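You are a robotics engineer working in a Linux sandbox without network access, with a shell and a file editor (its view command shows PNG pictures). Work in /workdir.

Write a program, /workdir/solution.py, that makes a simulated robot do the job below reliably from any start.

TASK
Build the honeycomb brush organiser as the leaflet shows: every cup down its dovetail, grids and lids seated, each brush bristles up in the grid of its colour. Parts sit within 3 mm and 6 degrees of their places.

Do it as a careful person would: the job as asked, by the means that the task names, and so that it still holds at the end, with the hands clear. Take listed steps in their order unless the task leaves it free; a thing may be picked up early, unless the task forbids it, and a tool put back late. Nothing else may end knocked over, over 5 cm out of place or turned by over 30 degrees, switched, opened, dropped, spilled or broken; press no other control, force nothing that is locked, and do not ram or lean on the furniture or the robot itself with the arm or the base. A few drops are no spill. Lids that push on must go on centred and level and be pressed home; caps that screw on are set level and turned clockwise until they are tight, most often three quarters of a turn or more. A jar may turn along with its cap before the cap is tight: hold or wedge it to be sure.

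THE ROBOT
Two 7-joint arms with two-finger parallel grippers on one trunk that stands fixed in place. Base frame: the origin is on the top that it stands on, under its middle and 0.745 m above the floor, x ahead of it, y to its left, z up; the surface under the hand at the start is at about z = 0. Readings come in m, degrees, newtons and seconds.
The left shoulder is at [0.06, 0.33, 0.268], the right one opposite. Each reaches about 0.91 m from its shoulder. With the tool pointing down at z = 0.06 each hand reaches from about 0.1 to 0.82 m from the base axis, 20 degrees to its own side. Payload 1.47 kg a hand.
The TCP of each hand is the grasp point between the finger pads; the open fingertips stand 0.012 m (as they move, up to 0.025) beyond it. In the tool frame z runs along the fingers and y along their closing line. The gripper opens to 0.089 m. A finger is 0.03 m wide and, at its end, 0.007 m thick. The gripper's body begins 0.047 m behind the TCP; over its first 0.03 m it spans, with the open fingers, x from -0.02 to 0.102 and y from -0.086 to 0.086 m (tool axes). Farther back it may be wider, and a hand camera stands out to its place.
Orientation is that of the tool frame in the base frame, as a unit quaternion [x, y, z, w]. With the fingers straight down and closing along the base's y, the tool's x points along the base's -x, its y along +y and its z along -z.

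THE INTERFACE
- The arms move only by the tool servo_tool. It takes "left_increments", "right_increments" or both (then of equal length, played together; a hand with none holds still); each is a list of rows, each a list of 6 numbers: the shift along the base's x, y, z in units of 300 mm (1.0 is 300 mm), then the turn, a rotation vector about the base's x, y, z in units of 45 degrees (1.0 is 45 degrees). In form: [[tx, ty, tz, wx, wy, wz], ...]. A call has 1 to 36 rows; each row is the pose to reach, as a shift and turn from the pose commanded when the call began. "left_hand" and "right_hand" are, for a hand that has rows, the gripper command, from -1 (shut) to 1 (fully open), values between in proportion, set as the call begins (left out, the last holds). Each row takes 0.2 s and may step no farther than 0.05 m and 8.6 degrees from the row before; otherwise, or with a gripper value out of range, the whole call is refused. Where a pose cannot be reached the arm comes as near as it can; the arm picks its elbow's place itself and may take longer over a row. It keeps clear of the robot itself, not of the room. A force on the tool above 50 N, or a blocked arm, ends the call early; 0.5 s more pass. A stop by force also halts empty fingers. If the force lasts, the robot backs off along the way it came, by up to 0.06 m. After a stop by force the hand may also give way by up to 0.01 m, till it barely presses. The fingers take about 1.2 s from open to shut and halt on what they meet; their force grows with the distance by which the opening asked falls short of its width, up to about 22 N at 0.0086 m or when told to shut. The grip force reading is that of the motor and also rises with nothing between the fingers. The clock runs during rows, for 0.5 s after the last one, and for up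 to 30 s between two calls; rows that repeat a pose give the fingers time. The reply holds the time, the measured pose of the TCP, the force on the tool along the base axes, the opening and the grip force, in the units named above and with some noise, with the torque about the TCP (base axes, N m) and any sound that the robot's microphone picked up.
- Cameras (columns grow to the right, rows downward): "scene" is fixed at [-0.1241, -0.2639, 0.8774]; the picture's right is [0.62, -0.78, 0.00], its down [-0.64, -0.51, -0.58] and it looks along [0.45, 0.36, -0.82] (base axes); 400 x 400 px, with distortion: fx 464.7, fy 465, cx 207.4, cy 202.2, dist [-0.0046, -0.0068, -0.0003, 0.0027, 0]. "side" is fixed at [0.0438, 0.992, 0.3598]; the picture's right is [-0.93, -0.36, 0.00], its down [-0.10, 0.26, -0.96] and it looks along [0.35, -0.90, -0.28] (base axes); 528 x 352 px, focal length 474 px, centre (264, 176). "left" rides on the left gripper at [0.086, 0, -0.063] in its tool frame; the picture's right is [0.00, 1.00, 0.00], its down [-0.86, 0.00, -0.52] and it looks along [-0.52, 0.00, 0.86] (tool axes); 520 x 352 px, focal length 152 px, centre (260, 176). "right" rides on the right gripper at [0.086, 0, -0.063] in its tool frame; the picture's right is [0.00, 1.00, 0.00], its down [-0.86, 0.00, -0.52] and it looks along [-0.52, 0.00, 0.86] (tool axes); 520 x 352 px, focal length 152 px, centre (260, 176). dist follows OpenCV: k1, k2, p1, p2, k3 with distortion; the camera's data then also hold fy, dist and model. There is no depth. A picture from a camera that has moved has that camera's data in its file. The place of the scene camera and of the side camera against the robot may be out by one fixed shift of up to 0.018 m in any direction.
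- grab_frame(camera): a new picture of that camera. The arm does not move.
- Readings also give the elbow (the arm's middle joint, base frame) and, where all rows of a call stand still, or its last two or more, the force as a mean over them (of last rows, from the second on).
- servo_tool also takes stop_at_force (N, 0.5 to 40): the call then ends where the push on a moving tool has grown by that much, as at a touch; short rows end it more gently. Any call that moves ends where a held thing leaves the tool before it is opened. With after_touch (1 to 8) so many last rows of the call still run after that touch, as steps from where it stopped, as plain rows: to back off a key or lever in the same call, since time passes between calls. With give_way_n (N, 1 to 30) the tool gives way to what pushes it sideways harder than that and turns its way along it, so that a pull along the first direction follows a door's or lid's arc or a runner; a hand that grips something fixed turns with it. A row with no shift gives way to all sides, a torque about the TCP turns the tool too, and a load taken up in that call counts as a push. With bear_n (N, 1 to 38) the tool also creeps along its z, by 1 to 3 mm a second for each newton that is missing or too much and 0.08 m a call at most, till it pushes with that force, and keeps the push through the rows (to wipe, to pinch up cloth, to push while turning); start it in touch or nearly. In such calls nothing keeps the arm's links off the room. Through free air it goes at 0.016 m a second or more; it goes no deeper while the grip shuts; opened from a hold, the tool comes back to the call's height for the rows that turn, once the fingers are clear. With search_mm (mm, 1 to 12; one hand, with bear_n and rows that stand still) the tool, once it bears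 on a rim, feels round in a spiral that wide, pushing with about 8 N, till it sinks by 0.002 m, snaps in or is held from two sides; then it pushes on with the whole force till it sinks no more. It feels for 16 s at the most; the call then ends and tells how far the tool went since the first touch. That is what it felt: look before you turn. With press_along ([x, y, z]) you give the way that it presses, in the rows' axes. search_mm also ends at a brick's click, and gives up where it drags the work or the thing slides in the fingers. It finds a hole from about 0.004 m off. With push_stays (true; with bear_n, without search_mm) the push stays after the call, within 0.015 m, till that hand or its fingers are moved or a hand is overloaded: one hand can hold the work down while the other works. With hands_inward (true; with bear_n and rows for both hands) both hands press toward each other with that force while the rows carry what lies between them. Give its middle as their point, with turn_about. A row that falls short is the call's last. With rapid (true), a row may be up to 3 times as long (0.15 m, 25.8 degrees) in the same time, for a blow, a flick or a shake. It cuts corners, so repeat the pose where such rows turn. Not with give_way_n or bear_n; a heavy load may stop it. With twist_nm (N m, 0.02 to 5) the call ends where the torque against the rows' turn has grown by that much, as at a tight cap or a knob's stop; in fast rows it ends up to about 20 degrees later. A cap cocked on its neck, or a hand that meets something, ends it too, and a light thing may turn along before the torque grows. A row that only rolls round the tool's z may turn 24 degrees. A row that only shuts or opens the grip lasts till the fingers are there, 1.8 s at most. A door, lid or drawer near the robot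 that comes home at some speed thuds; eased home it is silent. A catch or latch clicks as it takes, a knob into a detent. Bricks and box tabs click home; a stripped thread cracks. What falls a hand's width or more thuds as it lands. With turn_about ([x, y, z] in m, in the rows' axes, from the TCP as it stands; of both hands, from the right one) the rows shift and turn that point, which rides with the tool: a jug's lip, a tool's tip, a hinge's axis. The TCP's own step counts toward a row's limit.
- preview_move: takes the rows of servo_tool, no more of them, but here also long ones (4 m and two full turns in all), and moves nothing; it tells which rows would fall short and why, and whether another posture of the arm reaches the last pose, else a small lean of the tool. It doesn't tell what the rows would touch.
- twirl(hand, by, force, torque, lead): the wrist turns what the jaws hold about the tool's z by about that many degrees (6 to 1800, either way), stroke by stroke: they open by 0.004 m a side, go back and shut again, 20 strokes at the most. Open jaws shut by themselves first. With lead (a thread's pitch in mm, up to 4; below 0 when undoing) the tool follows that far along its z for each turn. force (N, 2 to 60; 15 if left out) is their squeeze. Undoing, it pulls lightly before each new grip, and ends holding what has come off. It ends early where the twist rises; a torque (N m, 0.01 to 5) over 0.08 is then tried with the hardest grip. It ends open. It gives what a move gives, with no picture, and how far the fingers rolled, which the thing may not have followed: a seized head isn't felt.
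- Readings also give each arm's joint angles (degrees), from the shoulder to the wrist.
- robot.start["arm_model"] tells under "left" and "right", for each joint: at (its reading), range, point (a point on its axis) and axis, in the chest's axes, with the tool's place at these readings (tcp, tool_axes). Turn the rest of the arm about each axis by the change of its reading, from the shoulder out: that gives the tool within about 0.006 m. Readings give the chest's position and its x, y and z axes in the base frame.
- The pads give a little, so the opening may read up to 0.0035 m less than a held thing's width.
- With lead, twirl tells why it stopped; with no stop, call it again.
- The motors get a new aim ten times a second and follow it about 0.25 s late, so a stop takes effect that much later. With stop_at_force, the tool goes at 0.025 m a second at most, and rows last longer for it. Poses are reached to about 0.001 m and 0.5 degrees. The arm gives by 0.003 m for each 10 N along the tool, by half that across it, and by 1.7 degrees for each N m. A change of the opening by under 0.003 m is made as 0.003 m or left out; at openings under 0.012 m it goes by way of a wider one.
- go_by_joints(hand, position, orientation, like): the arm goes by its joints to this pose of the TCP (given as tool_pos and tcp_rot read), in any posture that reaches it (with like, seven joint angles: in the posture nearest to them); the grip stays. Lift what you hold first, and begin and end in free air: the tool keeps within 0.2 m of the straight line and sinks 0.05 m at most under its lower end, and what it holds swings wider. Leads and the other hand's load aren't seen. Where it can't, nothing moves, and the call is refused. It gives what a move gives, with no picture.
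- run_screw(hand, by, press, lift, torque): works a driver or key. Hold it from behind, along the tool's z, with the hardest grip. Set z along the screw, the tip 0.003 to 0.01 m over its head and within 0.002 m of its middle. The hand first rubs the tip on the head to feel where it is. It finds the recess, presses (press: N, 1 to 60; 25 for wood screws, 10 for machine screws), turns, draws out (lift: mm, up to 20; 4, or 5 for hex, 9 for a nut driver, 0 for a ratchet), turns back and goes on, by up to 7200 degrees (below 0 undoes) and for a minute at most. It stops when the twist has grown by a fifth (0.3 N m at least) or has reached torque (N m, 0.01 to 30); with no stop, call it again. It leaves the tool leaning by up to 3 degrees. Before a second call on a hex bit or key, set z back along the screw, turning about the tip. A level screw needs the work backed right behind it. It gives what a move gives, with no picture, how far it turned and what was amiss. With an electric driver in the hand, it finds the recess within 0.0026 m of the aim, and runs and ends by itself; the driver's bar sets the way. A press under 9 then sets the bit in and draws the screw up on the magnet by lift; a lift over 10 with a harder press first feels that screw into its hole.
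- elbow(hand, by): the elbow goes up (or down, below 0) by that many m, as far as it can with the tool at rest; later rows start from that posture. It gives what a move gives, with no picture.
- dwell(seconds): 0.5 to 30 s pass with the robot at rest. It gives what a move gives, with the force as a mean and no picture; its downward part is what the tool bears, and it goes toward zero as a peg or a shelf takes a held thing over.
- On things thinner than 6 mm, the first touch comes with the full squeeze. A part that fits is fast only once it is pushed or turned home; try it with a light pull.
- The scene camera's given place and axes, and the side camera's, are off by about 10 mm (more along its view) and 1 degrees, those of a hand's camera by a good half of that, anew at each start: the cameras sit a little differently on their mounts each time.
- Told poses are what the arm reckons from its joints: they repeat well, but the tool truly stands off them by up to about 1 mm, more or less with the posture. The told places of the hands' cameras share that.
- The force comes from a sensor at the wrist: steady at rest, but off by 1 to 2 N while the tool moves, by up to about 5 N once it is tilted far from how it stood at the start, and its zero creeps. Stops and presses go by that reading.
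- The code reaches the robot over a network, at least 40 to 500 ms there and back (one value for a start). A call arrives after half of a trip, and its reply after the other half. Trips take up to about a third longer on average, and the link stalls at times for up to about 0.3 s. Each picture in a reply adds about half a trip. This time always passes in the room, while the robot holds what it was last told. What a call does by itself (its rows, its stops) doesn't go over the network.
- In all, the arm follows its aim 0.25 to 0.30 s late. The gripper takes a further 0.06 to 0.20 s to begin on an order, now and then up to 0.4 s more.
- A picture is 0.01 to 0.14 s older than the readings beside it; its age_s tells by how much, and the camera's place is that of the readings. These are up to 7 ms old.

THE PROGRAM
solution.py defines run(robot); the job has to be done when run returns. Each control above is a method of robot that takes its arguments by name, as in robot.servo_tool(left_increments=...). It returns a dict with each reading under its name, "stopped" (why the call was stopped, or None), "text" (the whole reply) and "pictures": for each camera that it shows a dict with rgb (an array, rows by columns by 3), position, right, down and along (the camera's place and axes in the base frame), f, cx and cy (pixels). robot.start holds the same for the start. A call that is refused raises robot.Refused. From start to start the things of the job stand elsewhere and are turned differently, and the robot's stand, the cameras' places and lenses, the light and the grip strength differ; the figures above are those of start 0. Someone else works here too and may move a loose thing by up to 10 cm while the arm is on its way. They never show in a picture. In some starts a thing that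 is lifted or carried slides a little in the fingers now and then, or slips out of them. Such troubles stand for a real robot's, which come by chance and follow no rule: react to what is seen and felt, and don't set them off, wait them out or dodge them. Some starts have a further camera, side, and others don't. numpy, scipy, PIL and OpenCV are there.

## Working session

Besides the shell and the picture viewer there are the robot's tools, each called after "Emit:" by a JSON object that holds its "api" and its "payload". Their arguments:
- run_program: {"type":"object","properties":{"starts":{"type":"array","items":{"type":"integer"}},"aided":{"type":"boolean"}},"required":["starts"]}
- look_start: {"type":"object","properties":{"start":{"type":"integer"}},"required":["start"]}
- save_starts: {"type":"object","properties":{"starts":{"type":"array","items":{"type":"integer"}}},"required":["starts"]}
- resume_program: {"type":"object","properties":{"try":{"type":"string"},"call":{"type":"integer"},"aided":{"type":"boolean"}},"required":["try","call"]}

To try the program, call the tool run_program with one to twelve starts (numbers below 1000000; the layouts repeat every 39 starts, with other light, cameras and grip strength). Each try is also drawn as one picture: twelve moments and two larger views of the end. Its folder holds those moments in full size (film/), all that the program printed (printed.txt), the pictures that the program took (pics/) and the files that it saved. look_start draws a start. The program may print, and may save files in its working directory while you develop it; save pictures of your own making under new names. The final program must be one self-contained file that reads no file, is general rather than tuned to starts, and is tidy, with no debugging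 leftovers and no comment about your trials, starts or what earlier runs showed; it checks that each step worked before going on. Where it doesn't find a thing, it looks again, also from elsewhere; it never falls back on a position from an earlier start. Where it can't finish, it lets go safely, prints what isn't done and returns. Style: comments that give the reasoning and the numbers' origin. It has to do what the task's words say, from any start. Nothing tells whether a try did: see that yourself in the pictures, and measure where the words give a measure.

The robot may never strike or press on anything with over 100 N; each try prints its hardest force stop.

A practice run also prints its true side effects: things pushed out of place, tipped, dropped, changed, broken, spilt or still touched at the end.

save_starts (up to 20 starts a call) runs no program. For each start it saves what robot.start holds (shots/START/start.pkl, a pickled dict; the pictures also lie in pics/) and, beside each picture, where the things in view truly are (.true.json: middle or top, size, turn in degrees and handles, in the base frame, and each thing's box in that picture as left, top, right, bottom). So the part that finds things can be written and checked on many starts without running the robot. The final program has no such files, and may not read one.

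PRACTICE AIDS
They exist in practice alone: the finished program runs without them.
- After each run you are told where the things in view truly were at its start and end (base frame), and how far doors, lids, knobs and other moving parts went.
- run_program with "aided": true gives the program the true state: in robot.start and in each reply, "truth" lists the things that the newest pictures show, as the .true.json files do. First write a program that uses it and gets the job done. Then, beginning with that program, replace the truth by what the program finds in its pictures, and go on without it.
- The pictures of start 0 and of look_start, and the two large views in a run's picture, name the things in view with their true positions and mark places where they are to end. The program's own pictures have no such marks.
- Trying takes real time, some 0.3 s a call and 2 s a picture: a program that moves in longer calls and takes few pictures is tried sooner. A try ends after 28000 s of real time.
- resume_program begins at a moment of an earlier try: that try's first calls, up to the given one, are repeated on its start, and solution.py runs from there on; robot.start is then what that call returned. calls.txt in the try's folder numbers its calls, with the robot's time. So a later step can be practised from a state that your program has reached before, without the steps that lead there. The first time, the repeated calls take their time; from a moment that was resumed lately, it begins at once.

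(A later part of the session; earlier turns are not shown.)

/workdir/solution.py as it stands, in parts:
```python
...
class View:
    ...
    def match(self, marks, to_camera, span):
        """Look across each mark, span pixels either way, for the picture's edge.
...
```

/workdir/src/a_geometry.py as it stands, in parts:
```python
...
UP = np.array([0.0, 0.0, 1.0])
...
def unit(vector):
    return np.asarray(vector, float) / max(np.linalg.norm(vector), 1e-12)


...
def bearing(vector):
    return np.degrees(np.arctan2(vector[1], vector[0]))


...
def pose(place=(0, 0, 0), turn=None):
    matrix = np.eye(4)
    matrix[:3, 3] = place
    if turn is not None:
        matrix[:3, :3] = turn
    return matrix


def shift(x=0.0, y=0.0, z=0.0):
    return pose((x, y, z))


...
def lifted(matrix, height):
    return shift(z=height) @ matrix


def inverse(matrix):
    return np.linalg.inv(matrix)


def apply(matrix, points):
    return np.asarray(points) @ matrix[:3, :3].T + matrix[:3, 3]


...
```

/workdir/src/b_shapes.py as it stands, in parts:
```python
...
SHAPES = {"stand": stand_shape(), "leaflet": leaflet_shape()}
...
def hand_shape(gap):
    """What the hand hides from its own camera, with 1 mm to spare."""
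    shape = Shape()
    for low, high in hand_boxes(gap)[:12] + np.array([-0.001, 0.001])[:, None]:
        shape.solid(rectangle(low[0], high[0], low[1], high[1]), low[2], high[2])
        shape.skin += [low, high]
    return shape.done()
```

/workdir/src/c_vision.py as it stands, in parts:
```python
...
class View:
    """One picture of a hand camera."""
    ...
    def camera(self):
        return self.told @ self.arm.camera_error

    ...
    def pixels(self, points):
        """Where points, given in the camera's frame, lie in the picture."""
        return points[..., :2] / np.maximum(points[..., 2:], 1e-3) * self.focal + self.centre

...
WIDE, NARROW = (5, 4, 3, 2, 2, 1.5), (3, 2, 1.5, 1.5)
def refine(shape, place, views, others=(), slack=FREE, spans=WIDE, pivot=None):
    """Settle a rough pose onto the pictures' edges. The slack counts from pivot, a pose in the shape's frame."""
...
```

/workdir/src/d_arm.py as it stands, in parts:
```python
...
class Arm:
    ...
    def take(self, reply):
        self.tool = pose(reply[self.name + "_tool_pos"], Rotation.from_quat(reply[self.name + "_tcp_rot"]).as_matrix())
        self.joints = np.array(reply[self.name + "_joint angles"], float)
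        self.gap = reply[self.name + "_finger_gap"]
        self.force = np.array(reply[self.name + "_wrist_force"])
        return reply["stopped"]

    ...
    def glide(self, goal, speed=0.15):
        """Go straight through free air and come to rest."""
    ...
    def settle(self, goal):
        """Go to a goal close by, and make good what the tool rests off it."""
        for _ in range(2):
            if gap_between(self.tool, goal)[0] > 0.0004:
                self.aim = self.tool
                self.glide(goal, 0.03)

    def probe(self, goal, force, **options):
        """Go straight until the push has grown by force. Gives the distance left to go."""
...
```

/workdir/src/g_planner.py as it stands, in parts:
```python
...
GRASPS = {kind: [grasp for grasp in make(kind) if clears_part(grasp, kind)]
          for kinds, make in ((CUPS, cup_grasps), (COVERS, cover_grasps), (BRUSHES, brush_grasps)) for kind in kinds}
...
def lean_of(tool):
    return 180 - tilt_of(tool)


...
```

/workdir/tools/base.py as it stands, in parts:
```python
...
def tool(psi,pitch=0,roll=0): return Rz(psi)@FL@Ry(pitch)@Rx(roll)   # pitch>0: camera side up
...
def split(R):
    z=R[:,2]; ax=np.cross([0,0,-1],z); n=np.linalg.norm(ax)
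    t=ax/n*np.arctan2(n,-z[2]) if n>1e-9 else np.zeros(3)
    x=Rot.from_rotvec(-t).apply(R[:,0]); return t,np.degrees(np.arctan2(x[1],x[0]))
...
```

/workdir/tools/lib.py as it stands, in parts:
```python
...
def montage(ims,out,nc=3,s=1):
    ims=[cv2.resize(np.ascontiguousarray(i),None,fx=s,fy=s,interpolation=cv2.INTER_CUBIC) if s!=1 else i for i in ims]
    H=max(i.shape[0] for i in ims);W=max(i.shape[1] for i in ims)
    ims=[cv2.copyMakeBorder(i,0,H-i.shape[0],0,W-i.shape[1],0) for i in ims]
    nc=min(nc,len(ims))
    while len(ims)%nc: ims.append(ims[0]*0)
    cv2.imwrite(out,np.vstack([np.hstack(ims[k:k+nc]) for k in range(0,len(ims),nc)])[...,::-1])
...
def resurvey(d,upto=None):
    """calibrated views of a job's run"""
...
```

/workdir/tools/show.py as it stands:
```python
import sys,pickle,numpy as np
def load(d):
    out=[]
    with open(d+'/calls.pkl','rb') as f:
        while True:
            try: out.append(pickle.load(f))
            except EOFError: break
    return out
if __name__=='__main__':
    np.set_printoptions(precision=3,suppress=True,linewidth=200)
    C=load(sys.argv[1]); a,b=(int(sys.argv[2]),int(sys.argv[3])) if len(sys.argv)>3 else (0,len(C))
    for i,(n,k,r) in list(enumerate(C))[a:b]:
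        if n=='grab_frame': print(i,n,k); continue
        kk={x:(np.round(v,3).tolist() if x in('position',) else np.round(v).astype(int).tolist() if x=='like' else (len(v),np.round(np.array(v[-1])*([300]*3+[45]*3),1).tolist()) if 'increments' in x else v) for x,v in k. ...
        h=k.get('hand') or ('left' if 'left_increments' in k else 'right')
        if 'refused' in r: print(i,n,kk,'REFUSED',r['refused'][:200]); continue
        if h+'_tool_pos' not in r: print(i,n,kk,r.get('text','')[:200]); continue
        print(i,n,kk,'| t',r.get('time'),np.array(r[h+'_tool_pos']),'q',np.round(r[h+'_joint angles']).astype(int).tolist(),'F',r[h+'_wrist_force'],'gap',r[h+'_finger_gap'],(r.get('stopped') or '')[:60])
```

View /workdir/v/a.png

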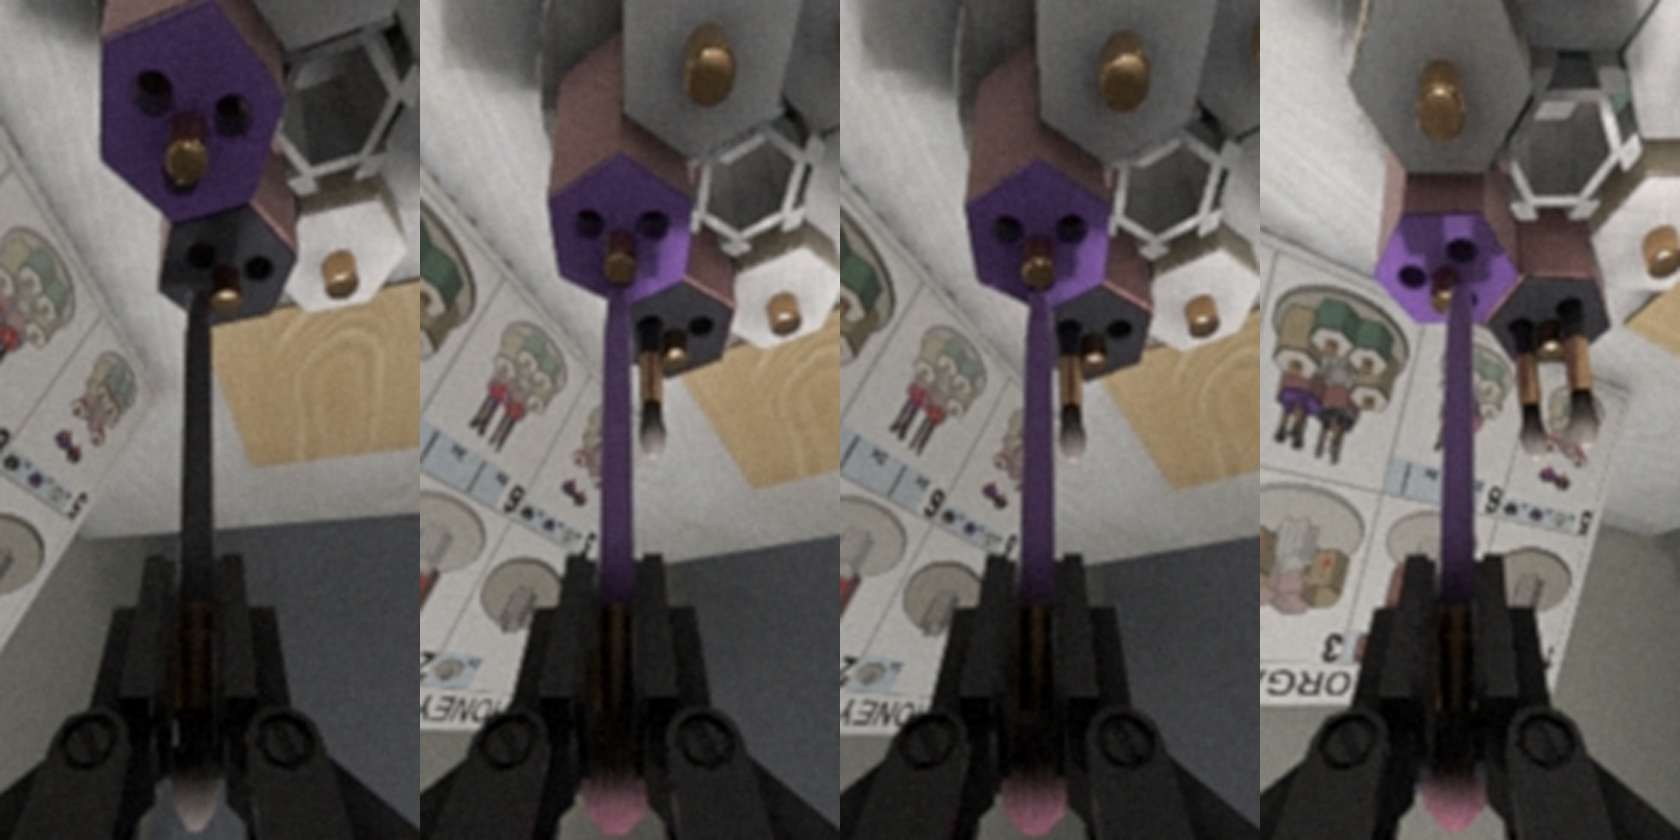

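```bash
cd /workdir && cat > /tmp/t.py <<'EOF'
from lib import *
C,A,V,stand=resurvey('runs/017_start6')
ims=[]
for t in (548,578,609,673,708,747):
    v=min(V,key=lambda v:abs(v.t-t)); ims.append(v.rgb[85:145,240:280])
for t in (548,578,609,673,708,747):
    v=min(V,key=lambda v:abs(v.t-t)); ims.append(np.uint8(np.clip(v.rgb[190:250,240:280]*2.5,0,255)))
montage(ims,'v/a.png',6,7)
EOF
./py /tmp/t.py; awk '$1>=790 && $1<1000' runs/017_start6/printed.txt | grep -vE "stand|base" | cut -c1-150 | head -40
```

```text
791 held purple brush 0.66 35 d(-0.7 -0.1 -0.6|0.0 -0.5 -0.0)
795 entry None d(0.5 0.0 -0.2|0.2 0.0 0.4) [ 0.1 -0.4  0.2]
796 lower 5 d(-0.1 0.4 93.4|0.1 0.0 0.2) [ 0.5 -0.3  0.9]
799 entry 0 d(1.4 -1.0 -0.3|0.1 -0.1 -0.3) [ 0.3 -0.4 -0.1]
800 lower 5 d(1.0 -1.2 93.4|0.1 -0.1 -0.3) [ 0.1 -0.1  0.7]
804 entry 120 d(-0.0 2.3 0.8|-0.4 -0.2 0.3) [ 0.  -0.5  0.2]
805 lower 5 d(0.4 1.8 93.3|-0.3 -0.2 0.3) [-0.2 -0.2  0.4]
808 entry 240 d(-1.7 -0.6 0.1|0.1 0.1 -0.2) [ 0.3 -0.3  0.5]
810 lower 5 d(-1.5 -0.8 93.1|0.1 0.1 -0.2) [ 0.  -0.7  0.6]
812 entry 60 d(1.8 0.5 -0.1|0.0 -0.1 0.1) [ 0.  -0.5  0.2]
813 lower 5 d(2.1 -0.2 93.3|0.0 -0.1 0.2) [ 0.3 -0.3  0.2]
816 entry 180 d(-1.8 1.2 0.0|0.0 -0.1 0.1) [ 0.  -0.6 -0.1]
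817 lower 5 d(-1.3 1.0 93.0|-0.1 -0.0 0.1) [-0.5 -0.2  0.9]
820 entry 300 d(-0.2 -1.9 -0.3|0.0 0.0 0.1) [-0.1 -0.2  0. ]
821 lower 5 d(-0.0 -2.3 92.9|0.0 0.0 0.1) [0.1 0.  0.2]
825 put down purple brush (0.470 0.449 0.008 y-150 t90)
825 travel left (0.472 0.577 0.157 y91 t126) [-48, 37, 0, 85, 34, 101, -145] 2
830 held purple brush 0.77 36 d(0.4 -0.0 0.3|-0.1 2.9 0.1)
840 sight purple brush 0.85 36 like 0.14 d(2.1 -0.2 -0.1|0.2 -0.0 0.2)
840 PICK purple brush (0.473 0.448 0.007 y-150 t90) left grasp (0.013 0.022 0.124 y60 t60) cost 1.5 0.0 0.0 to (0.377 0.182 0.015 y153 t0)
840 travel left (0.472 0.592 0.159 y90 t150) [-42, 23, 0, 99, 22, 80, -140] 1
843 sight purple brush 0.85 40 like 0.14 d(0.1 -0.2 -0.5|0.1 0.0 -0.0)
846 sight purple brush 0.79 49 like 1.00 d(0.2 0.1 -1.4|-0.0 -0.0 0.0)
849 down d(-0.4 0.3 -0.1|0.0 -0.2 -0.4) [-0.1  0.1  0. ]
850 grip 0.0096 [-0.1  0.   0.2]
853 travel left (0.355 0.168 0.327 y33 t120) [66, -32, 0, 146, -59, 86, -65] 2
857 held purple brush 0.65 32 d(-0.6 0.5 -0.3|0.0 -2.0 -0.3)
860 held purple brush 0.61 33 d(0.0 0.2 0.4|0.0 -0.9 -0.1)
861 held purple brush 0.67 33 d(-0.2 -0.0 0.1|0.0 -0.4 -0.0)
864 entry None d(0.1 -0.2 -0.3|-0.4 -0.1 -0.1) [ 0.3  0.  -0.1]
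865 lower 5 d(0.1 0.1 93.4|-0.4 -0.1 0.1) [ 0.5 -0.1  0.8]
869 entry 0 d(2.0 -0.8 -0.0|-0.0 0.2 0.0) [ 0.4 -0.4  0. ]
870 lower 5 d(1.9 -0.5 93.2|-0.0 0.2 0.0) [ 0.3 -0.1  0.9]
874 entry 120 d(-0.0 1.6 0.8|0.3 -0.2 -0.0) [ 0.3 -0.3 -0.3]
875 lower 5 d(-0.0 1.9 92.9|0.3 -0.2 -0.0) [ 0.5 -0.1  0.8]
878 entry 240 d(-1.4 -0.2 0.5|0.3 -0.2 -0.0) [ 0.3 -0.6 -0.3]
880 lower 5 d(-1.3 -0.4 92.5|0.3 -0.2 -0.0) [ 0.1 -0.3  0.1]
883 entry 60 d(2.3 0.7 0.2|0.3 -0.2 -0.0) [ 0.6 -0.5 -0.2]
885 lower 5 d(2.3 0.5 92.5|0.3 -0.2 -0.0) [ 0.3 -0.1  0.9]
888 entry 180 d(-1.5 0.7 0.8|0.3 -0.2 -0.0) [ 0.8 -0.7 -0.3]
```

View /workdir/v/a.png

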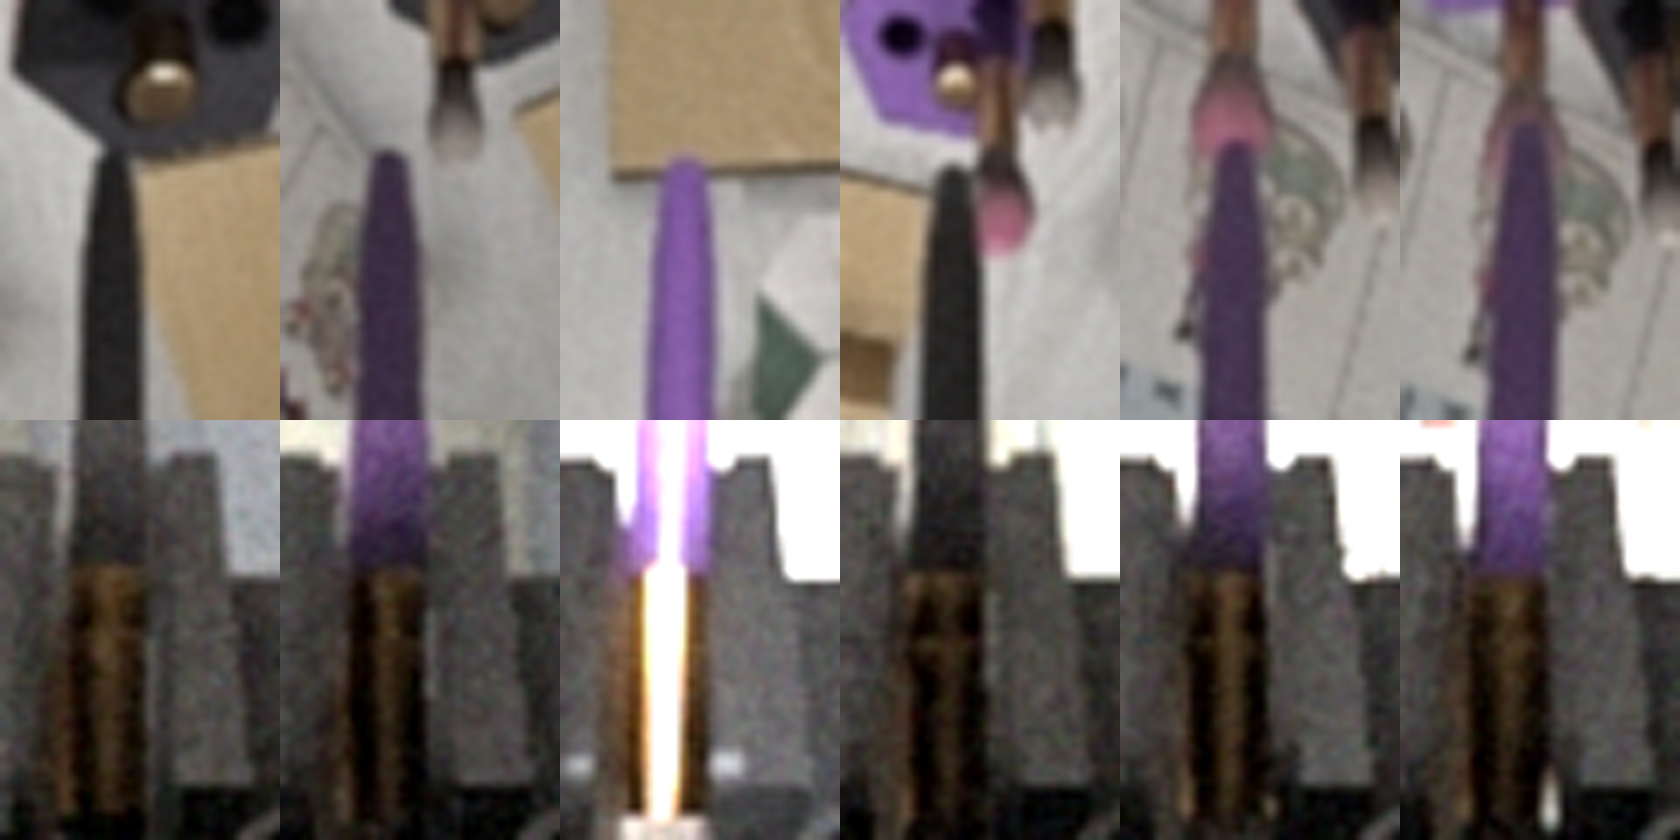

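```bash
cd /workdir && awk '{print}' runs/017_start6/calls.txt | awk 'NR<4'; grep -nE " 64[0-9]\.[0-9]| 65[0-2]\.[0-9]" runs/017_start6/calls.txt | cut -c1-200; awk '$1>=570 && $1<720' runs/017_start3/printed.txt | grep -vE "stand|base|travel" | cut -c1-150 | head -60
```

```text
1 2.4 s go_by_joints
2 5.6 s go_by_joints
3 7.4 s go_by_joints
426:426 641.7 s servo_tool
427:427 641.9 s grab_frame
428:428 643.6 s servo_tool
429:429 644.8 s servo_tool
430:430 645.9 s servo_tool
431:431 651.0 s servo_tool
432:432 652.4 s servo_tool
570 held purple brush 0.76 30 d(-0.2 0.4 0.1|-0.0 -1.8 -0.1)
573 held purple brush 0.67 31 d(-0.3 0.2 -0.2|0.0 0.7 -0.1)
577 entry None d(-0.5 0.8 0.5|-0.5 0.1 -0.4) [-0.5 -0.5 -0.6]
582 lower 5 d(-0.1 0.7 5.6|-0.5 0.1 -0.4) [ 0.  -0.6  0.6]
583 lower 12 d(0.8 -0.5 5.1|-0.4 -0.1 -0.4) [-1.  -0.2  0.9]
588 held purple brush 0.74 34 d(-0.3 0.3 0.5|-0.2 -1.5 0.0)
590 held purple brush 0.74 36 d(-0.4 0.2 0.2|0.2 -1.2 -0.2)
592 entry None d(-0.2 0.3 -0.1|0.1 -0.1 0.2) [-0.4 -0.7 -0.4]
597 lower 5 d(0.6 0.6 3.9|0.0 -0.0 0.2) [-0.7 -0.6  0.4]
602 seated? purple brush 0.73 25 d(1.0 -0.2 0.2|0.5 0.3 0.2)
602 PICK black brush (0.361 -0.007 0.008 y0 t0) left grasp (-0.000 0.019 0.130 y90 t35) cost 0.0 0.0 0.0 to (0.414 0.233 0.015 y38 t0)
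608 sight black brush 0.79 36 like 1.00 d(1.1 0.2 0.4|0.5 0.0 -0.0)
610 sight black brush 0.77 37 like 1.00 d(-0.1 0.6 0.2|-0.0 -0.1 -0.0)
613 down d(-0.2 -0.5 -0.4|-0.1 -0.0 -0.1) [-1.4  1.1  0.8]
615 grip 0.0099 [-1.6  1.1  1. ]
620 held black brush 0.85 37 d(0.4 0.7 -0.5|-0.2 -0.1 0.0)
622 held black brush 0.82 39 d(0.3 0.2 -0.3|0.1 0.6 -0.1)
626 entry None d(0.0 -0.6 -0.2|-0.0 -0.3 0.2) [-1.2  0.5  0.5]
632 lower 5 d(-0.3 -0.1 1.8|0.1 -0.3 0.2) [-1.5  1.   1. ]
636 seated? black brush 0.53 26 d(-0.2 0.3 1.9|1.1 0.3 0.5)
636 PICK black brush (0.403 -0.050 0.008 y-0 t1) left grasp (-0.019 0.000 0.130 y180 t35) cost 0.0 0.0 0.7 to (0.438 0.237 0.015 y-97 t0)
644 sight black brush 0.81 37 like 1.00 d(-0.3 -1.7 0.4|-0.7 0.5 0.0)
646 sight black brush 0.80 38 like 1.00 d(-0.2 -0.2 0.0|-0.2 -0.2 0.0)
649 down d(0.9 0.7 0.1|-0.2 0.5 0.1) [-0.9 -0.1 -0.1]
651 grip 0.0099 [-0.7  0.   0.1]
658 held black brush 0.84 38 d(0.1 0.6 -0.2|-0.3 -0.5 0.1)
661 held black brush 0.74 40 d(0.4 0.2 -0.4|0.2 1.6 -0.2)
665 entry None d(0.1 -0.1 -0.2|-0.2 0.2 0.1) [-1.2  1.5  0.7]
667 lower 5 d(0.9 0.1 91.6|-0.2 0.2 0.1) [-1.3  1.5  0.2]
670 entry 0 d(1.6 0.6 0.1|-0.2 0.2 0.1) [-1.4  1.4  0.4]
675 lower 5 d(2.2 0.6 1.5|-0.2 0.2 0.1) [-1.4  1.4  1.7]
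680 seated? black brush 0.56 27 d(1.2 0.7 1.7|0.0 1.1 0.2)
680 PICK purple brush (0.406 -0.007 0.009 y21 t0) left grasp (-0.018 0.005 0.130 y165 t35) cost 0.0 0.0 0.1 to (0.396 0.186 0.015 y39 t0)
687 sight purple brush 0.62 36 like 1.00 d(0.1 -0.6 -0.1|-0.2 0.0 -0.0)
689 sight purple brush 0.67 37 like 1.00 d(0.5 0.7 -0.1|0.4 -0.0 0.0)
692 down d(0.4 -0.7 0.5|0.0 0.1 0.1) [-0.8 -0.6  0. ]
693 grip 0.0099 [-0.6 -0.1 -0.2]
697 held purple brush 0.75 30 d(-0.4 0.4 0.5|-0.2 -1.0 0.0)
700 held purple brush 0.73 31 d(-0.3 0.3 0.6|0.1 -2.2 -0.2)
702 held purple brush 0.71 35 d(-0.1 0.2 0.2|0.2 -0.1 -0.1)
706 entry None d(0.0 -0.4 -0.3|0.0 0.5 -0.0) [-0.3 -0.7 -0.5]
707 lower 5 d(0.2 0.2 92.6|0.2 0.4 -0.0) [-0.1 -0.6  0.1]
709 entry 0 d(0.8 -1.3 0.2|-0.2 -0.2 0.1) [-0.5 -0.4 -0.2]
711 lower 5 d(0.9 -1.3 92.3|-0.2 -0.1 -0.0) [-0.4 -0.1  0.6]
714 entry 120 d(0.6 1.4 -0.4|-0.3 -0.0 -0.1) [-0.6 -0.4 -0.6]
716 lower 5 d(1.0 1.5 92.3|-0.2 -0.1 -0.0) [-0.3 -0.3  0.4]
719 entry 240 d(-2.4 -0.6 0.1|-0.3 -0.0 -0.1) [-0.5 -0.6 -0.3]
```

```bash
cd /workdir && cp solution.py /tmp/solution_keep.py && cat src/a_geometry.py src/b_shapes.py src/c_vision.py src/d_arm.py > solution.py && cat >> solution.py <<'EOF'
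def run(robot):
    import pickle
    st=robot.start
    r=robot.servo_tool(left_increments=[[0]*6])
    class A(Arm):
        def __init__(s): s.robot=robot; s.name='left'; s.take(r); s.aim=s.tool
    a=A(); home=a.tool.copy(); print(home[:3,3], bearing(home[:3,0]))
    ex=unit(home[:3,0]*(1,1,0)); ey=np.cross(UP,ex)
    pics=[]
    def trial(dx,dy,depth):
        p=pose(ex*dx/1000+ey*dy/1000)@home
        a.aim=a.tool; a.glide(p,0.05); a.settle(p)
        t0=a.tool.copy()
        a.probe(lifted(a.aim,-depth),3)
        d=(a.tool-home)[:3,3]*1000; d0=(t0-home)[:3,3]*1000
        print('ask',dx,dy,'start %.1f %.1f'%(d0@ex,d0@ey),'end %.1f %.1f z %.1f'%(d@ex,d@ey,d[2]),a.force)
        a.glide(lifted(a.aim,home[2,3]-a.aim[2,3]),0.05)
    def pic(): pics.append(robot.grab_frame(camera='left')['pictures']['left']['rgb'])
    pic()
    for dx,dy in [(0,0),(1,0),(-1,0),(2,0),(-2,0),(0,1),(0,-1),(0,2),(0,-2),(3,0),(-3,0),(0,3),(0,-3),(0,0),(4,0),(-4,0),(0,4),(0,-4),(5,0),(-5,0),(0,5),(0,-5),(0,0)]:
        trial(dx,dy,0.040); pic()
    pickle.dump(pics,open('pics.pkl','wb'))
EOF
python -m py_compile solution.py
```

```text
(no output)
```

Emit:
{"api": "resume_program", "payload": {"try": "017_start6", "call": 430, "aided": true}}

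```text
start 6: the program ran to its end; ended at 798 s after 124 calls; force stops 0; side effects: hc cheek brush0 is still touched; picture: runs/018_start6/film.png
truly, at the start (base frame, m): honeycomb stand middle [0.343, 0.207, 0.036], turned -26.0 degrees; tall hexagon cup middle [0.201, 0.379, 0.051], turned 94.0 degrees; black brush grid middle [0.385, 0.0, 0.022], turned -90.0 degrees; black eye brush middle [0.365, -0.066, 0.088], turned -90.0 degrees; black eye brush middle [0.408, -0.111, 0.088], turned -90.0 degrees; black eye brush middle [0.365, -0.156, 0.088], turned -90.0 degrees; tall hexagon cup middle [0.312, 0.554, 0.054], turned 123.0 degrees; purple brush grid middle [0.317, -0.025, 0.022], turned -90.0 degrees; purple cheek brush middle [0.408, -0.066, 0.088], turned -90.0 degrees; purple cheek brush middle [0.365, -0.111, 0.088], turned -90.0 degrees; purple cheek brush middle [0.408, -0.156, 0.088], turned -90.0 degrees; medium hexagon cup middle [0.267, 0.47, 0.043], turned 2.0 degrees; hexagon lid middle [0.212, 0.029, 0.02], turned -11.0 degrees; medium hexagon cup middle [0.374, 0.474, 0.043], turned -178.0 degrees; hexagon lid middle [0.25, -0.075, 0.022], turned -90.0 degrees; low hexagon cup middle [0.203, 0.553, 0.031], turned -142.0 degrees
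truly, at the end (base frame, m): honeycomb stand middle [0.343, 0.207, 0.036], turned -26.0 degrees; tall hexagon cup middle [0.388, 0.184, 0.058], turned -28.0 degrees; black brush grid middle [0.389, 0.237, 0.109], turned -87.0 degrees; black eye brush middle [0.396, 0.225, 0.096], turned -12.0 degrees; black eye brush middle [0.408, -0.111, 0.088], turned -90.0 degrees; black eye brush middle [0.365, -0.156, 0.088], turned -90.0 degrees; tall hexagon cup middle [0.385, 0.235, 0.058], turned 32.0 degrees; purple brush grid middle [0.39, 0.183, 0.109], turned -87.0 degrees; purple cheek brush middle [0.396, 0.196, 0.192], turned -31.0 degrees; purple cheek brush middle [0.248, 0.081, 0.01], turned 179.0 degrees; purple cheek brush middle [0.408, -0.156, 0.088], turned -90.0 degrees; medium hexagon cup middle [0.345, 0.158, 0.047], turned -87.0 degrees; hexagon lid middle [0.341, 0.26, 0.087], turned 91.0 degrees; medium hexagon cup middle [0.341, 0.257, 0.047], turned 91.0 degrees; hexagon lid middle [0.296, 0.232, 0.065], turned -28.0 degrees; low hexagon cup middle [0.301, 0.181, 0.036], turned -149.0 degrees
[0.3868 0.1775 0.2431] -116.19439944870209
ask 0 0 start 0.0 0.0 end -0.6 -0.8 z -39.4 [ 0.4 -0.1  0.1]
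ask 1 0 start 0.9 -0.1 end 1.0 0.3 z -41.2 [ 0.4 -0.4  0.2]
ask -1 0 start -0.9 0.0 end -0.7 0.2 z -39.7 [ 0.6 -0.3 -0.2]
ask 2 0 start 2.1 -0.3 end 2.7 -0.1 z -40.9 [0.9 0.  0.2]
ask -2 0 start -2.1 -0.0 end -2.1 -0.1 z -40.6 [ 0.7 -0.2  0.1]
ask 0 1 start -0.2 0.8 end -0.6 0.8 z -40.3 [ 0.7 -0.6  0.1]
ask 0 -1 start -0.0 -0.7 end 0.3 -0.8 z -39.8 [ 0.6 -0.3 -0.1]
ask 0 2 start -0.0 2.1 end -0.1 1.5 z -40.0 [ 0.4  0.  -0.2]
ask 0 -2 start 0.2 -1.9 end -0.1 -1.8 z -40.2 [ 0.7 -0.4  0.1]
ask 3 0 start 2.7 -0.6 end 2.5 -0.3 z -40.2 [ 0.5 -0.3  0. ]
ask -3 0 start -3.1 0.0 end -3.0 0.4 z -5.1 [ 0.3 -0.4  0.4]
ask 0 3 start -0.5 3.1 end -0.6 2.7 z -40.2 [ 0.2 -0.4  0.3]
ask 0 -3 start -0.3 -2.7 end -0.3 -2.5 z -40.4 [ 0.5 -0.2  0.1]
ask 0 0 start -0.8 -0.5 end -0.5 -0.5 z -40.2 [ 0.4 -0.4  0.3]
ask 4 0 start 3.7 -0.5 end 3.9 -0.5 z -39.9 [ 0.6 -0.3 -0.1]
ask -4 0 start -3.6 0.3 end -3.9 0.4 z -5.1 [ 0.2 -0.4  0.9]
ask 0 4 start -0.1 4.4 end -0.5 3.8 z -5.2 [ 0.3 -0.3  0.6]
ask 0 -4 start -0.0 -3.8 end -0.0 -3.1 z -5.1 [ 0.2 -0.6  0.7]
ask 5 0 start 5.3 0.5 end 5.1 -0.1 z -40.2 [ 0.8 -0.2 -0.2]
ask -5 0 start -4.7 -0.2 end -5.0 0.2 z -5.2 [ 0.2 -0.7  0.7]
ask 0 5 start 0.3 4.8 end 0.5 5.1 z -5.3 [ 0.  -0.5  0.5]
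ask 0 -5 start -0.1 -5.6 end -0.1 -5.2 z -4.9 [ 0.1 -0.3  0.6]
ask 0 0 start -0.2 0.0 end -0.2 -0.1 z -5.5 [-0.1 -0.4  0.8]
```

```bash
cd /workdir && cp /tmp/solution_keep.py solution.py && cat > /tmp/t.py <<'EOF'
from lib import *
import re
out=[]
for s in (3,5,6):
    d=f'runs/017_start{s}'
    C,A,V,stand=resurvey(d)
    L=open(d+'/printed.txt').read().split('\n')
    g=None
    for l in L:
        m=re.match(r'(\d+) PICK (\w+ brush).* grasp \((.*) y(.*) t(\d+)\) cost',l)
        if m: g=(m[2],float(m[5])); n=0
        m=re.match(r'(\d+) held (\w+ brush)',l)
        if m:
            t=float(m[1]); c=[v for v in V if abs(v.t-t)<=0.51]
            for v in c:
                if any(o['v'] is v for o in out): continue
                out.append(dict(s=s,t=t,kind=g[0],pitch=g[1],n=n,v=v)); n+=1; break
for o in out:
    v=o['v']; v.fields={}; a=v.arm; v.arm=type('A',(),{})(); v.arm.camera_error=a.camera_error; v.arm.name=a.name
import types
for o in out:
    o['v'].arm=types.SimpleNamespace(camera_error=o['v'].arm.camera_error,name=o['v'].arm.name)
    o['v']=dict(o['v'].__dict__); o['v'].pop('hand')
pickle.dump(out,open('/tmp/heldbrush.pkl','wb'))
print(len(out))
ims=[]
for o in out:
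    im=cv2.resize(o['v']['rgb'][80:140,245:275],None,fx=3,fy=3,interpolation=cv2.INTER_CUBIC); cv2.putText(im,str(len(ims)),(2,175),0,.5,(255,0,0),1); ims.append(im)
montage(ims,'v/a.png',18,1)
print([(k,o['s'],o['t'],o['kind'][0],o['pitch'],o['n']) for k,o in enumerate(out)])
EOF
./py /tmp/t.py
```

```text
73
[(0, 3, 539.0, 'b', 35.0, 0), (1, 3, 541.0, 'b', 35.0, 1), (2, 3, 570.0, 'p', 35.0, 0), (3, 3, 573.0, 'p', 35.0, 1), (4, 3, 588.0, 'p', 35.0, 2), (5, 3, 590.0, 'p', 35.0, 3), (6, 3, 620.0, 'b', 35.0, 0), (7, 3, 622.0, 'b', 35.0, 1), (8, 3, 658.0, 'b', 35.0, 0), (9, 3, 661.0, 'b', 35.0, 1), (10, 3, 697.0, 'p', 35.0, 0), (11, 3, 700.0, 'p', 35.0, 1), (12, 3, 702.0, 'p', 35.0, 2), (13, 3, 742.0, 'p', 35.0, 3), (14, 3, 744.0, 'p', 35.0, 4), (15, 3, 746.0, 'p', 35.0, 5), (16, 3, 771.0, 'p', 35.0, 6), (17, 3, 774.0, 'p', 35.0, 7), (18, 3, 775.0, 'p', 35.0, 8), (19, 3, 809.0, 'p', 35.0, 9), (20, 3, 837.0, 'p', 35.0, 0), (21, 3, 840.0, 'p', 35.0, 1), (22, 3, 841.0, 'p', 35.0, 2), (23, 3, 901.0, 'p', 60.0, 0), (24, 3, 904.0, 'p', 60.0, 1), (25, 3, 905.0, 'p', 60.0, 2), (26, 5, 648.0, 'b', 35.0, 0), (27, 5, 650.0, 'b', 35.0, 1), (28, 5, 680.0, 'p', 35.0, 0), (29, 5, 682.0, 'p', 35.0, 1), (30, 5, 684.0, 'p', 35.0, 2), (31, 5, 690.0, 'p', 35.0, 3), (32, 5, 692.0, 'p', 35.0, 4), (33, 5, 693.0, 'p', 35.0, 5), (34, 5, 699.0, 'p', 35.0, 6), (35, 5, 701.0, 'p', 35.0, 7), (36, 5, 708.0, 'p', 35.0, 8), (37, 5, 737.0, 'p', 35.0, 0), (38, 5, 739.0, 'p', 35.0, 1), (39, 5, 775.0, 'p', 35.0, 0), (40, 5, 778.0, 'p', 35.0, 1), (41, 6, 548.0, 'b', 35.0, 0), (42, 6, 550.0, 'b', 35.0, 1), (43, 6, 578.0, 'p', 35.0, 0), (44, 6, 581.0, 'p', 35.0, 1), (45, 6, 582.0, 'p', 35.0, 2), (46, 6, 588.0, 'p', 35.0, 3), (47, 6, 590.0, 'p', 35.0, 4), (48, 6, 596.0, 'p', 35.0, 5), (49, 6, 599.0, 'p', 35.0, 6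), (50, 6, 609.0, 'p', 35.0, 7), (51, 6, 639.0, 'p', 35.0, 0), (52, 6, 642.0, 'p', 35.0, 1), (53, 6, 673.0, 'b', 35.0, 0), (54, 6, 676.0, 'b', 35.0, 1), (55, 6, 708.0, 'p', 35.0, 0), (56, 6, 710.0, 'p', 35.0, 1), (57, 6, 747.0, 'p', 35.0, 2), (58, 6, 749.0, 'p', 35.0, 3), (59, 6, 788.0, 'p', 35.0, 4), (60, 6, 791.0, 'p', 35.0, 5), (61, 6, 830.0, 'p', 35.0, 6), (62, 6, 857.0, 'p', 60.0, 0), (63, 6, 860.0, 'p', 60.0, 1), (64, 6, 861.0, 'p', 60.0, 2), (65, 6, 900.0, 'p', 60.0, 3), (66, 6, 902.0, 'p', 60.0, 4), (67, 6, 904.0, 'p', 60.0, 5), (68, 6, 929.0, 'p', 60.0, 6), (69, 6, 932.0, 'p', 60.0, 7), (70, 6, 933.0, 'p', 60.0, 8), (71, 6, 975.0, 'p', 60.0, 9), (72, 6, 1004.0, 'p', 60.0, 0)]
```

View /workdir/v/a.png

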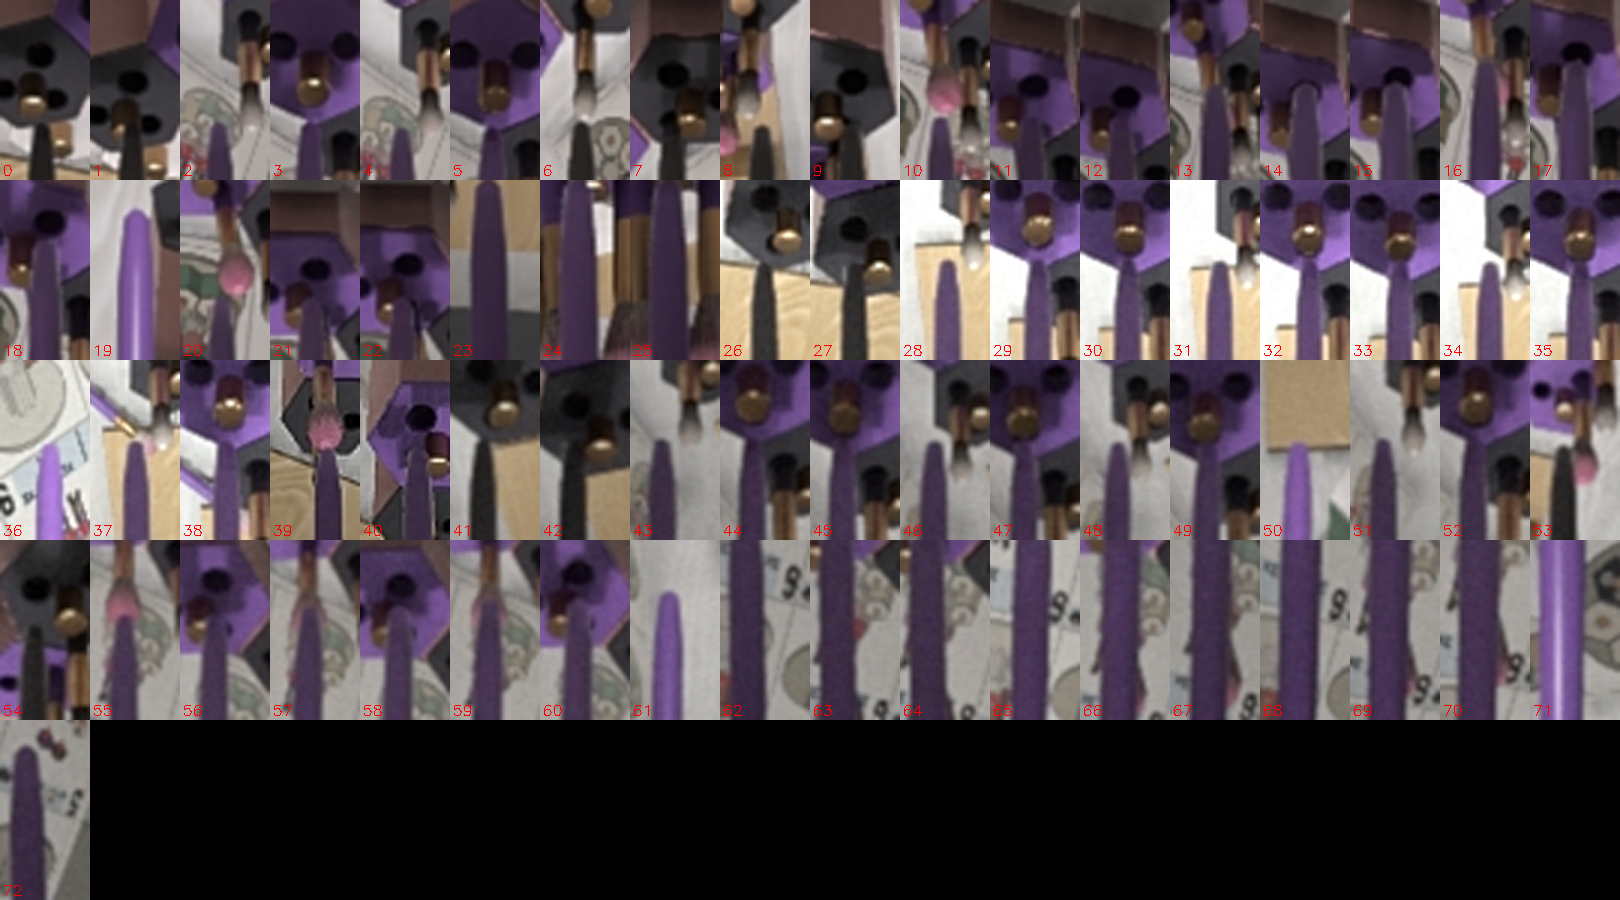

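```bash
cd /workdir && cat > tools/hb.py <<'EOF'
from lib import *
H=pickle.load(open('/tmp/heldbrush.pkl','rb'))
for o in H:
    v=View.__new__(View); v.__dict__.update(o['v']); v.hand=hand_shape(0.0099); o['v']=v
    o['g']=[g for g in GRASPS[o['kind']] if abs(lean_of(g.tool)-o['pitch'])<1][0]
    o['pose']=v.tool@inverse(o['g'].tool); o['pads']=o['g'].tool@shift(z=.015)
EOF
cat > /tmp/t.py <<'EOF'
from hb import *
for k in (28,31,34,43,46,50,61,2,4,36,26,27,41,53,8,6):
    o=H[k]; v=o['v']; f=refine(SHAPES[o['kind']],o['pose'],[v],(),(.01,1,.01,1,.01,1),WIDE,o['pads']); P=f.pose
    eye=apply(inverse(P),v.camera[:3,3]); side=unit(np.cross(UP,eye))
    hs=np.arange(-.012,.012,.00025); px=v.pixels(apply(inverse(v.camera)@P,np.outer(hs,UP))).astype(np.float32)
    t=cv2.remap(v.tones,px[None],None,cv2.INTER_CUBIC)[0]; g=np.linalg.norm(t[4:]-t[:-4],axis=1); h0=hs[2:-2][g.argmax()]
    zs=np.array([3,5,8,12,16,20,25,30,40,60,80,100,107,116,120,128])/1000; w=[]
    for z in zs:
        zz=z+h0*(1-z/.118); r=np.arange(-.009,.009,.0001)
        px=v.pixels(apply(inverse(v.camera)@P,UP*zz+np.outer(r,side))).astype(np.float32)
        t=cv2.remap(v.tones,px[None],None,cv2.INTER_CUBIC)[0]; g=np.linalg.norm(t[10:]-t[:-10],axis=1); rr=r[5:-5]
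        g=ndimage.gaussian_filter1d(g,2)
        w.append((rr[rr>.001][g[rr>.001].argmax()]-rr[rr<-.001][g[rr<-.001].argmax()])/2*1000)
    print(k,o['s'],o['kind'][0],'end %.1f'%(h0*1000),np.round(w,1))
EOF
./py /tmp/t.py
```

```text
28 5 p end -1.2 [2.8 3.  3.2 3.6 4.1 4.3 4.5 4.5 4.6 4.8 4.6 4.2 4.1 4.  3.6 4.3]
31 5 p end 0.0 [2.7 3.1 3.4 3.7 4.2 4.5 4.5 4.5 4.5 4.7 4.7 4.1 4.4 4.4 4.5 4.4]
34 5 p end 0.0 [4.3 4.4 3.3 3.5 4.1 4.5 4.5 4.5 4.5 4.6 4.7 5.9 4.7 4.3 4.6 4.3]
43 6 p end -1.5 [2.6 3.  3.2 3.5 4.  4.4 4.5 4.5 4.3 4.5 4.6 5.3 4.3 4.1 4.  3.9]
46 6 p end -0.5 [4.6 4.8 3.2 3.4 4.  4.2 4.3 4.4 4.3 4.4 4.5 4.7 4.3 4.  3.9 4.1]
50 6 p end -0.2 [3.1 3.5 3.8 4.1 4.3 4.6 4.7 4.7 4.8 4.8 4.7 3.9 1.1 2.1 1.9 1.5]
61 6 p end -11.5 [4.  4.  4.3 4.6 4.9 5.1 5.1 5.1 5.1 5.1 4.8 7.8 3.8 1.9 1.8 3. ]
2 3 p end 0.0 [5.7 2.8 3.1 3.9 3.9 6.3 4.2 4.4 4.4 4.6 4.5 5.9 4.4 4.4 4.6 4.2]
4 3 p end 2.0 [2.4 2.8 3.2 3.7 3.9 6.5 6.6 4.4 4.5 4.4 4.5 6.  4.4 4.4 3.4 1.3]
36 5 p end 0.3 [3.  3.5 4.3 6.3 5.7 4.8 4.7 6.  6.  5.  4.9 7.2 2.  1.5 1.4 1.5]
26 5 b end 0.5 [2.7 2.9 3.2 3.5 3.9 4.3 4.3 4.3 4.5 4.4 4.5 4.  4.3 2.7 5.  2.9]
27 5 b end -11.2 [5.9 6.2 2.8 4.6 2.9 2.9 4.  4.3 4.3 4.5 4.5 4.5 4.3 2.7 5.2 4.4]
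41 6 b end -0.5 [2.6 2.7 3.1 3.5 3.7 4.2 4.2 4.3 4.3 4.2 4.4 4.2 4.2 4.3 2.9 2.7]
53 6 b end 1.3 [2.  2.4 2.7 3.3 3.8 4.  4.2 4.2 4.2 4.  4.3 4.1 4.3 3.7 4.3 3.9]
8 3 b end 1.5 [2.7 2.8 3.  3.5 3.8 4.1 4.1 4.3 4.3 4.4 4.4 4.5 4.4 4.2 4.4 4.2]
6 3 b end -0.7 [2.5 2.9 3.2 3.6 3.8 4.2 4.4 4.4 4.4 4.6 4.5 4.5 4.4 4.3 4.2 5. ]
```

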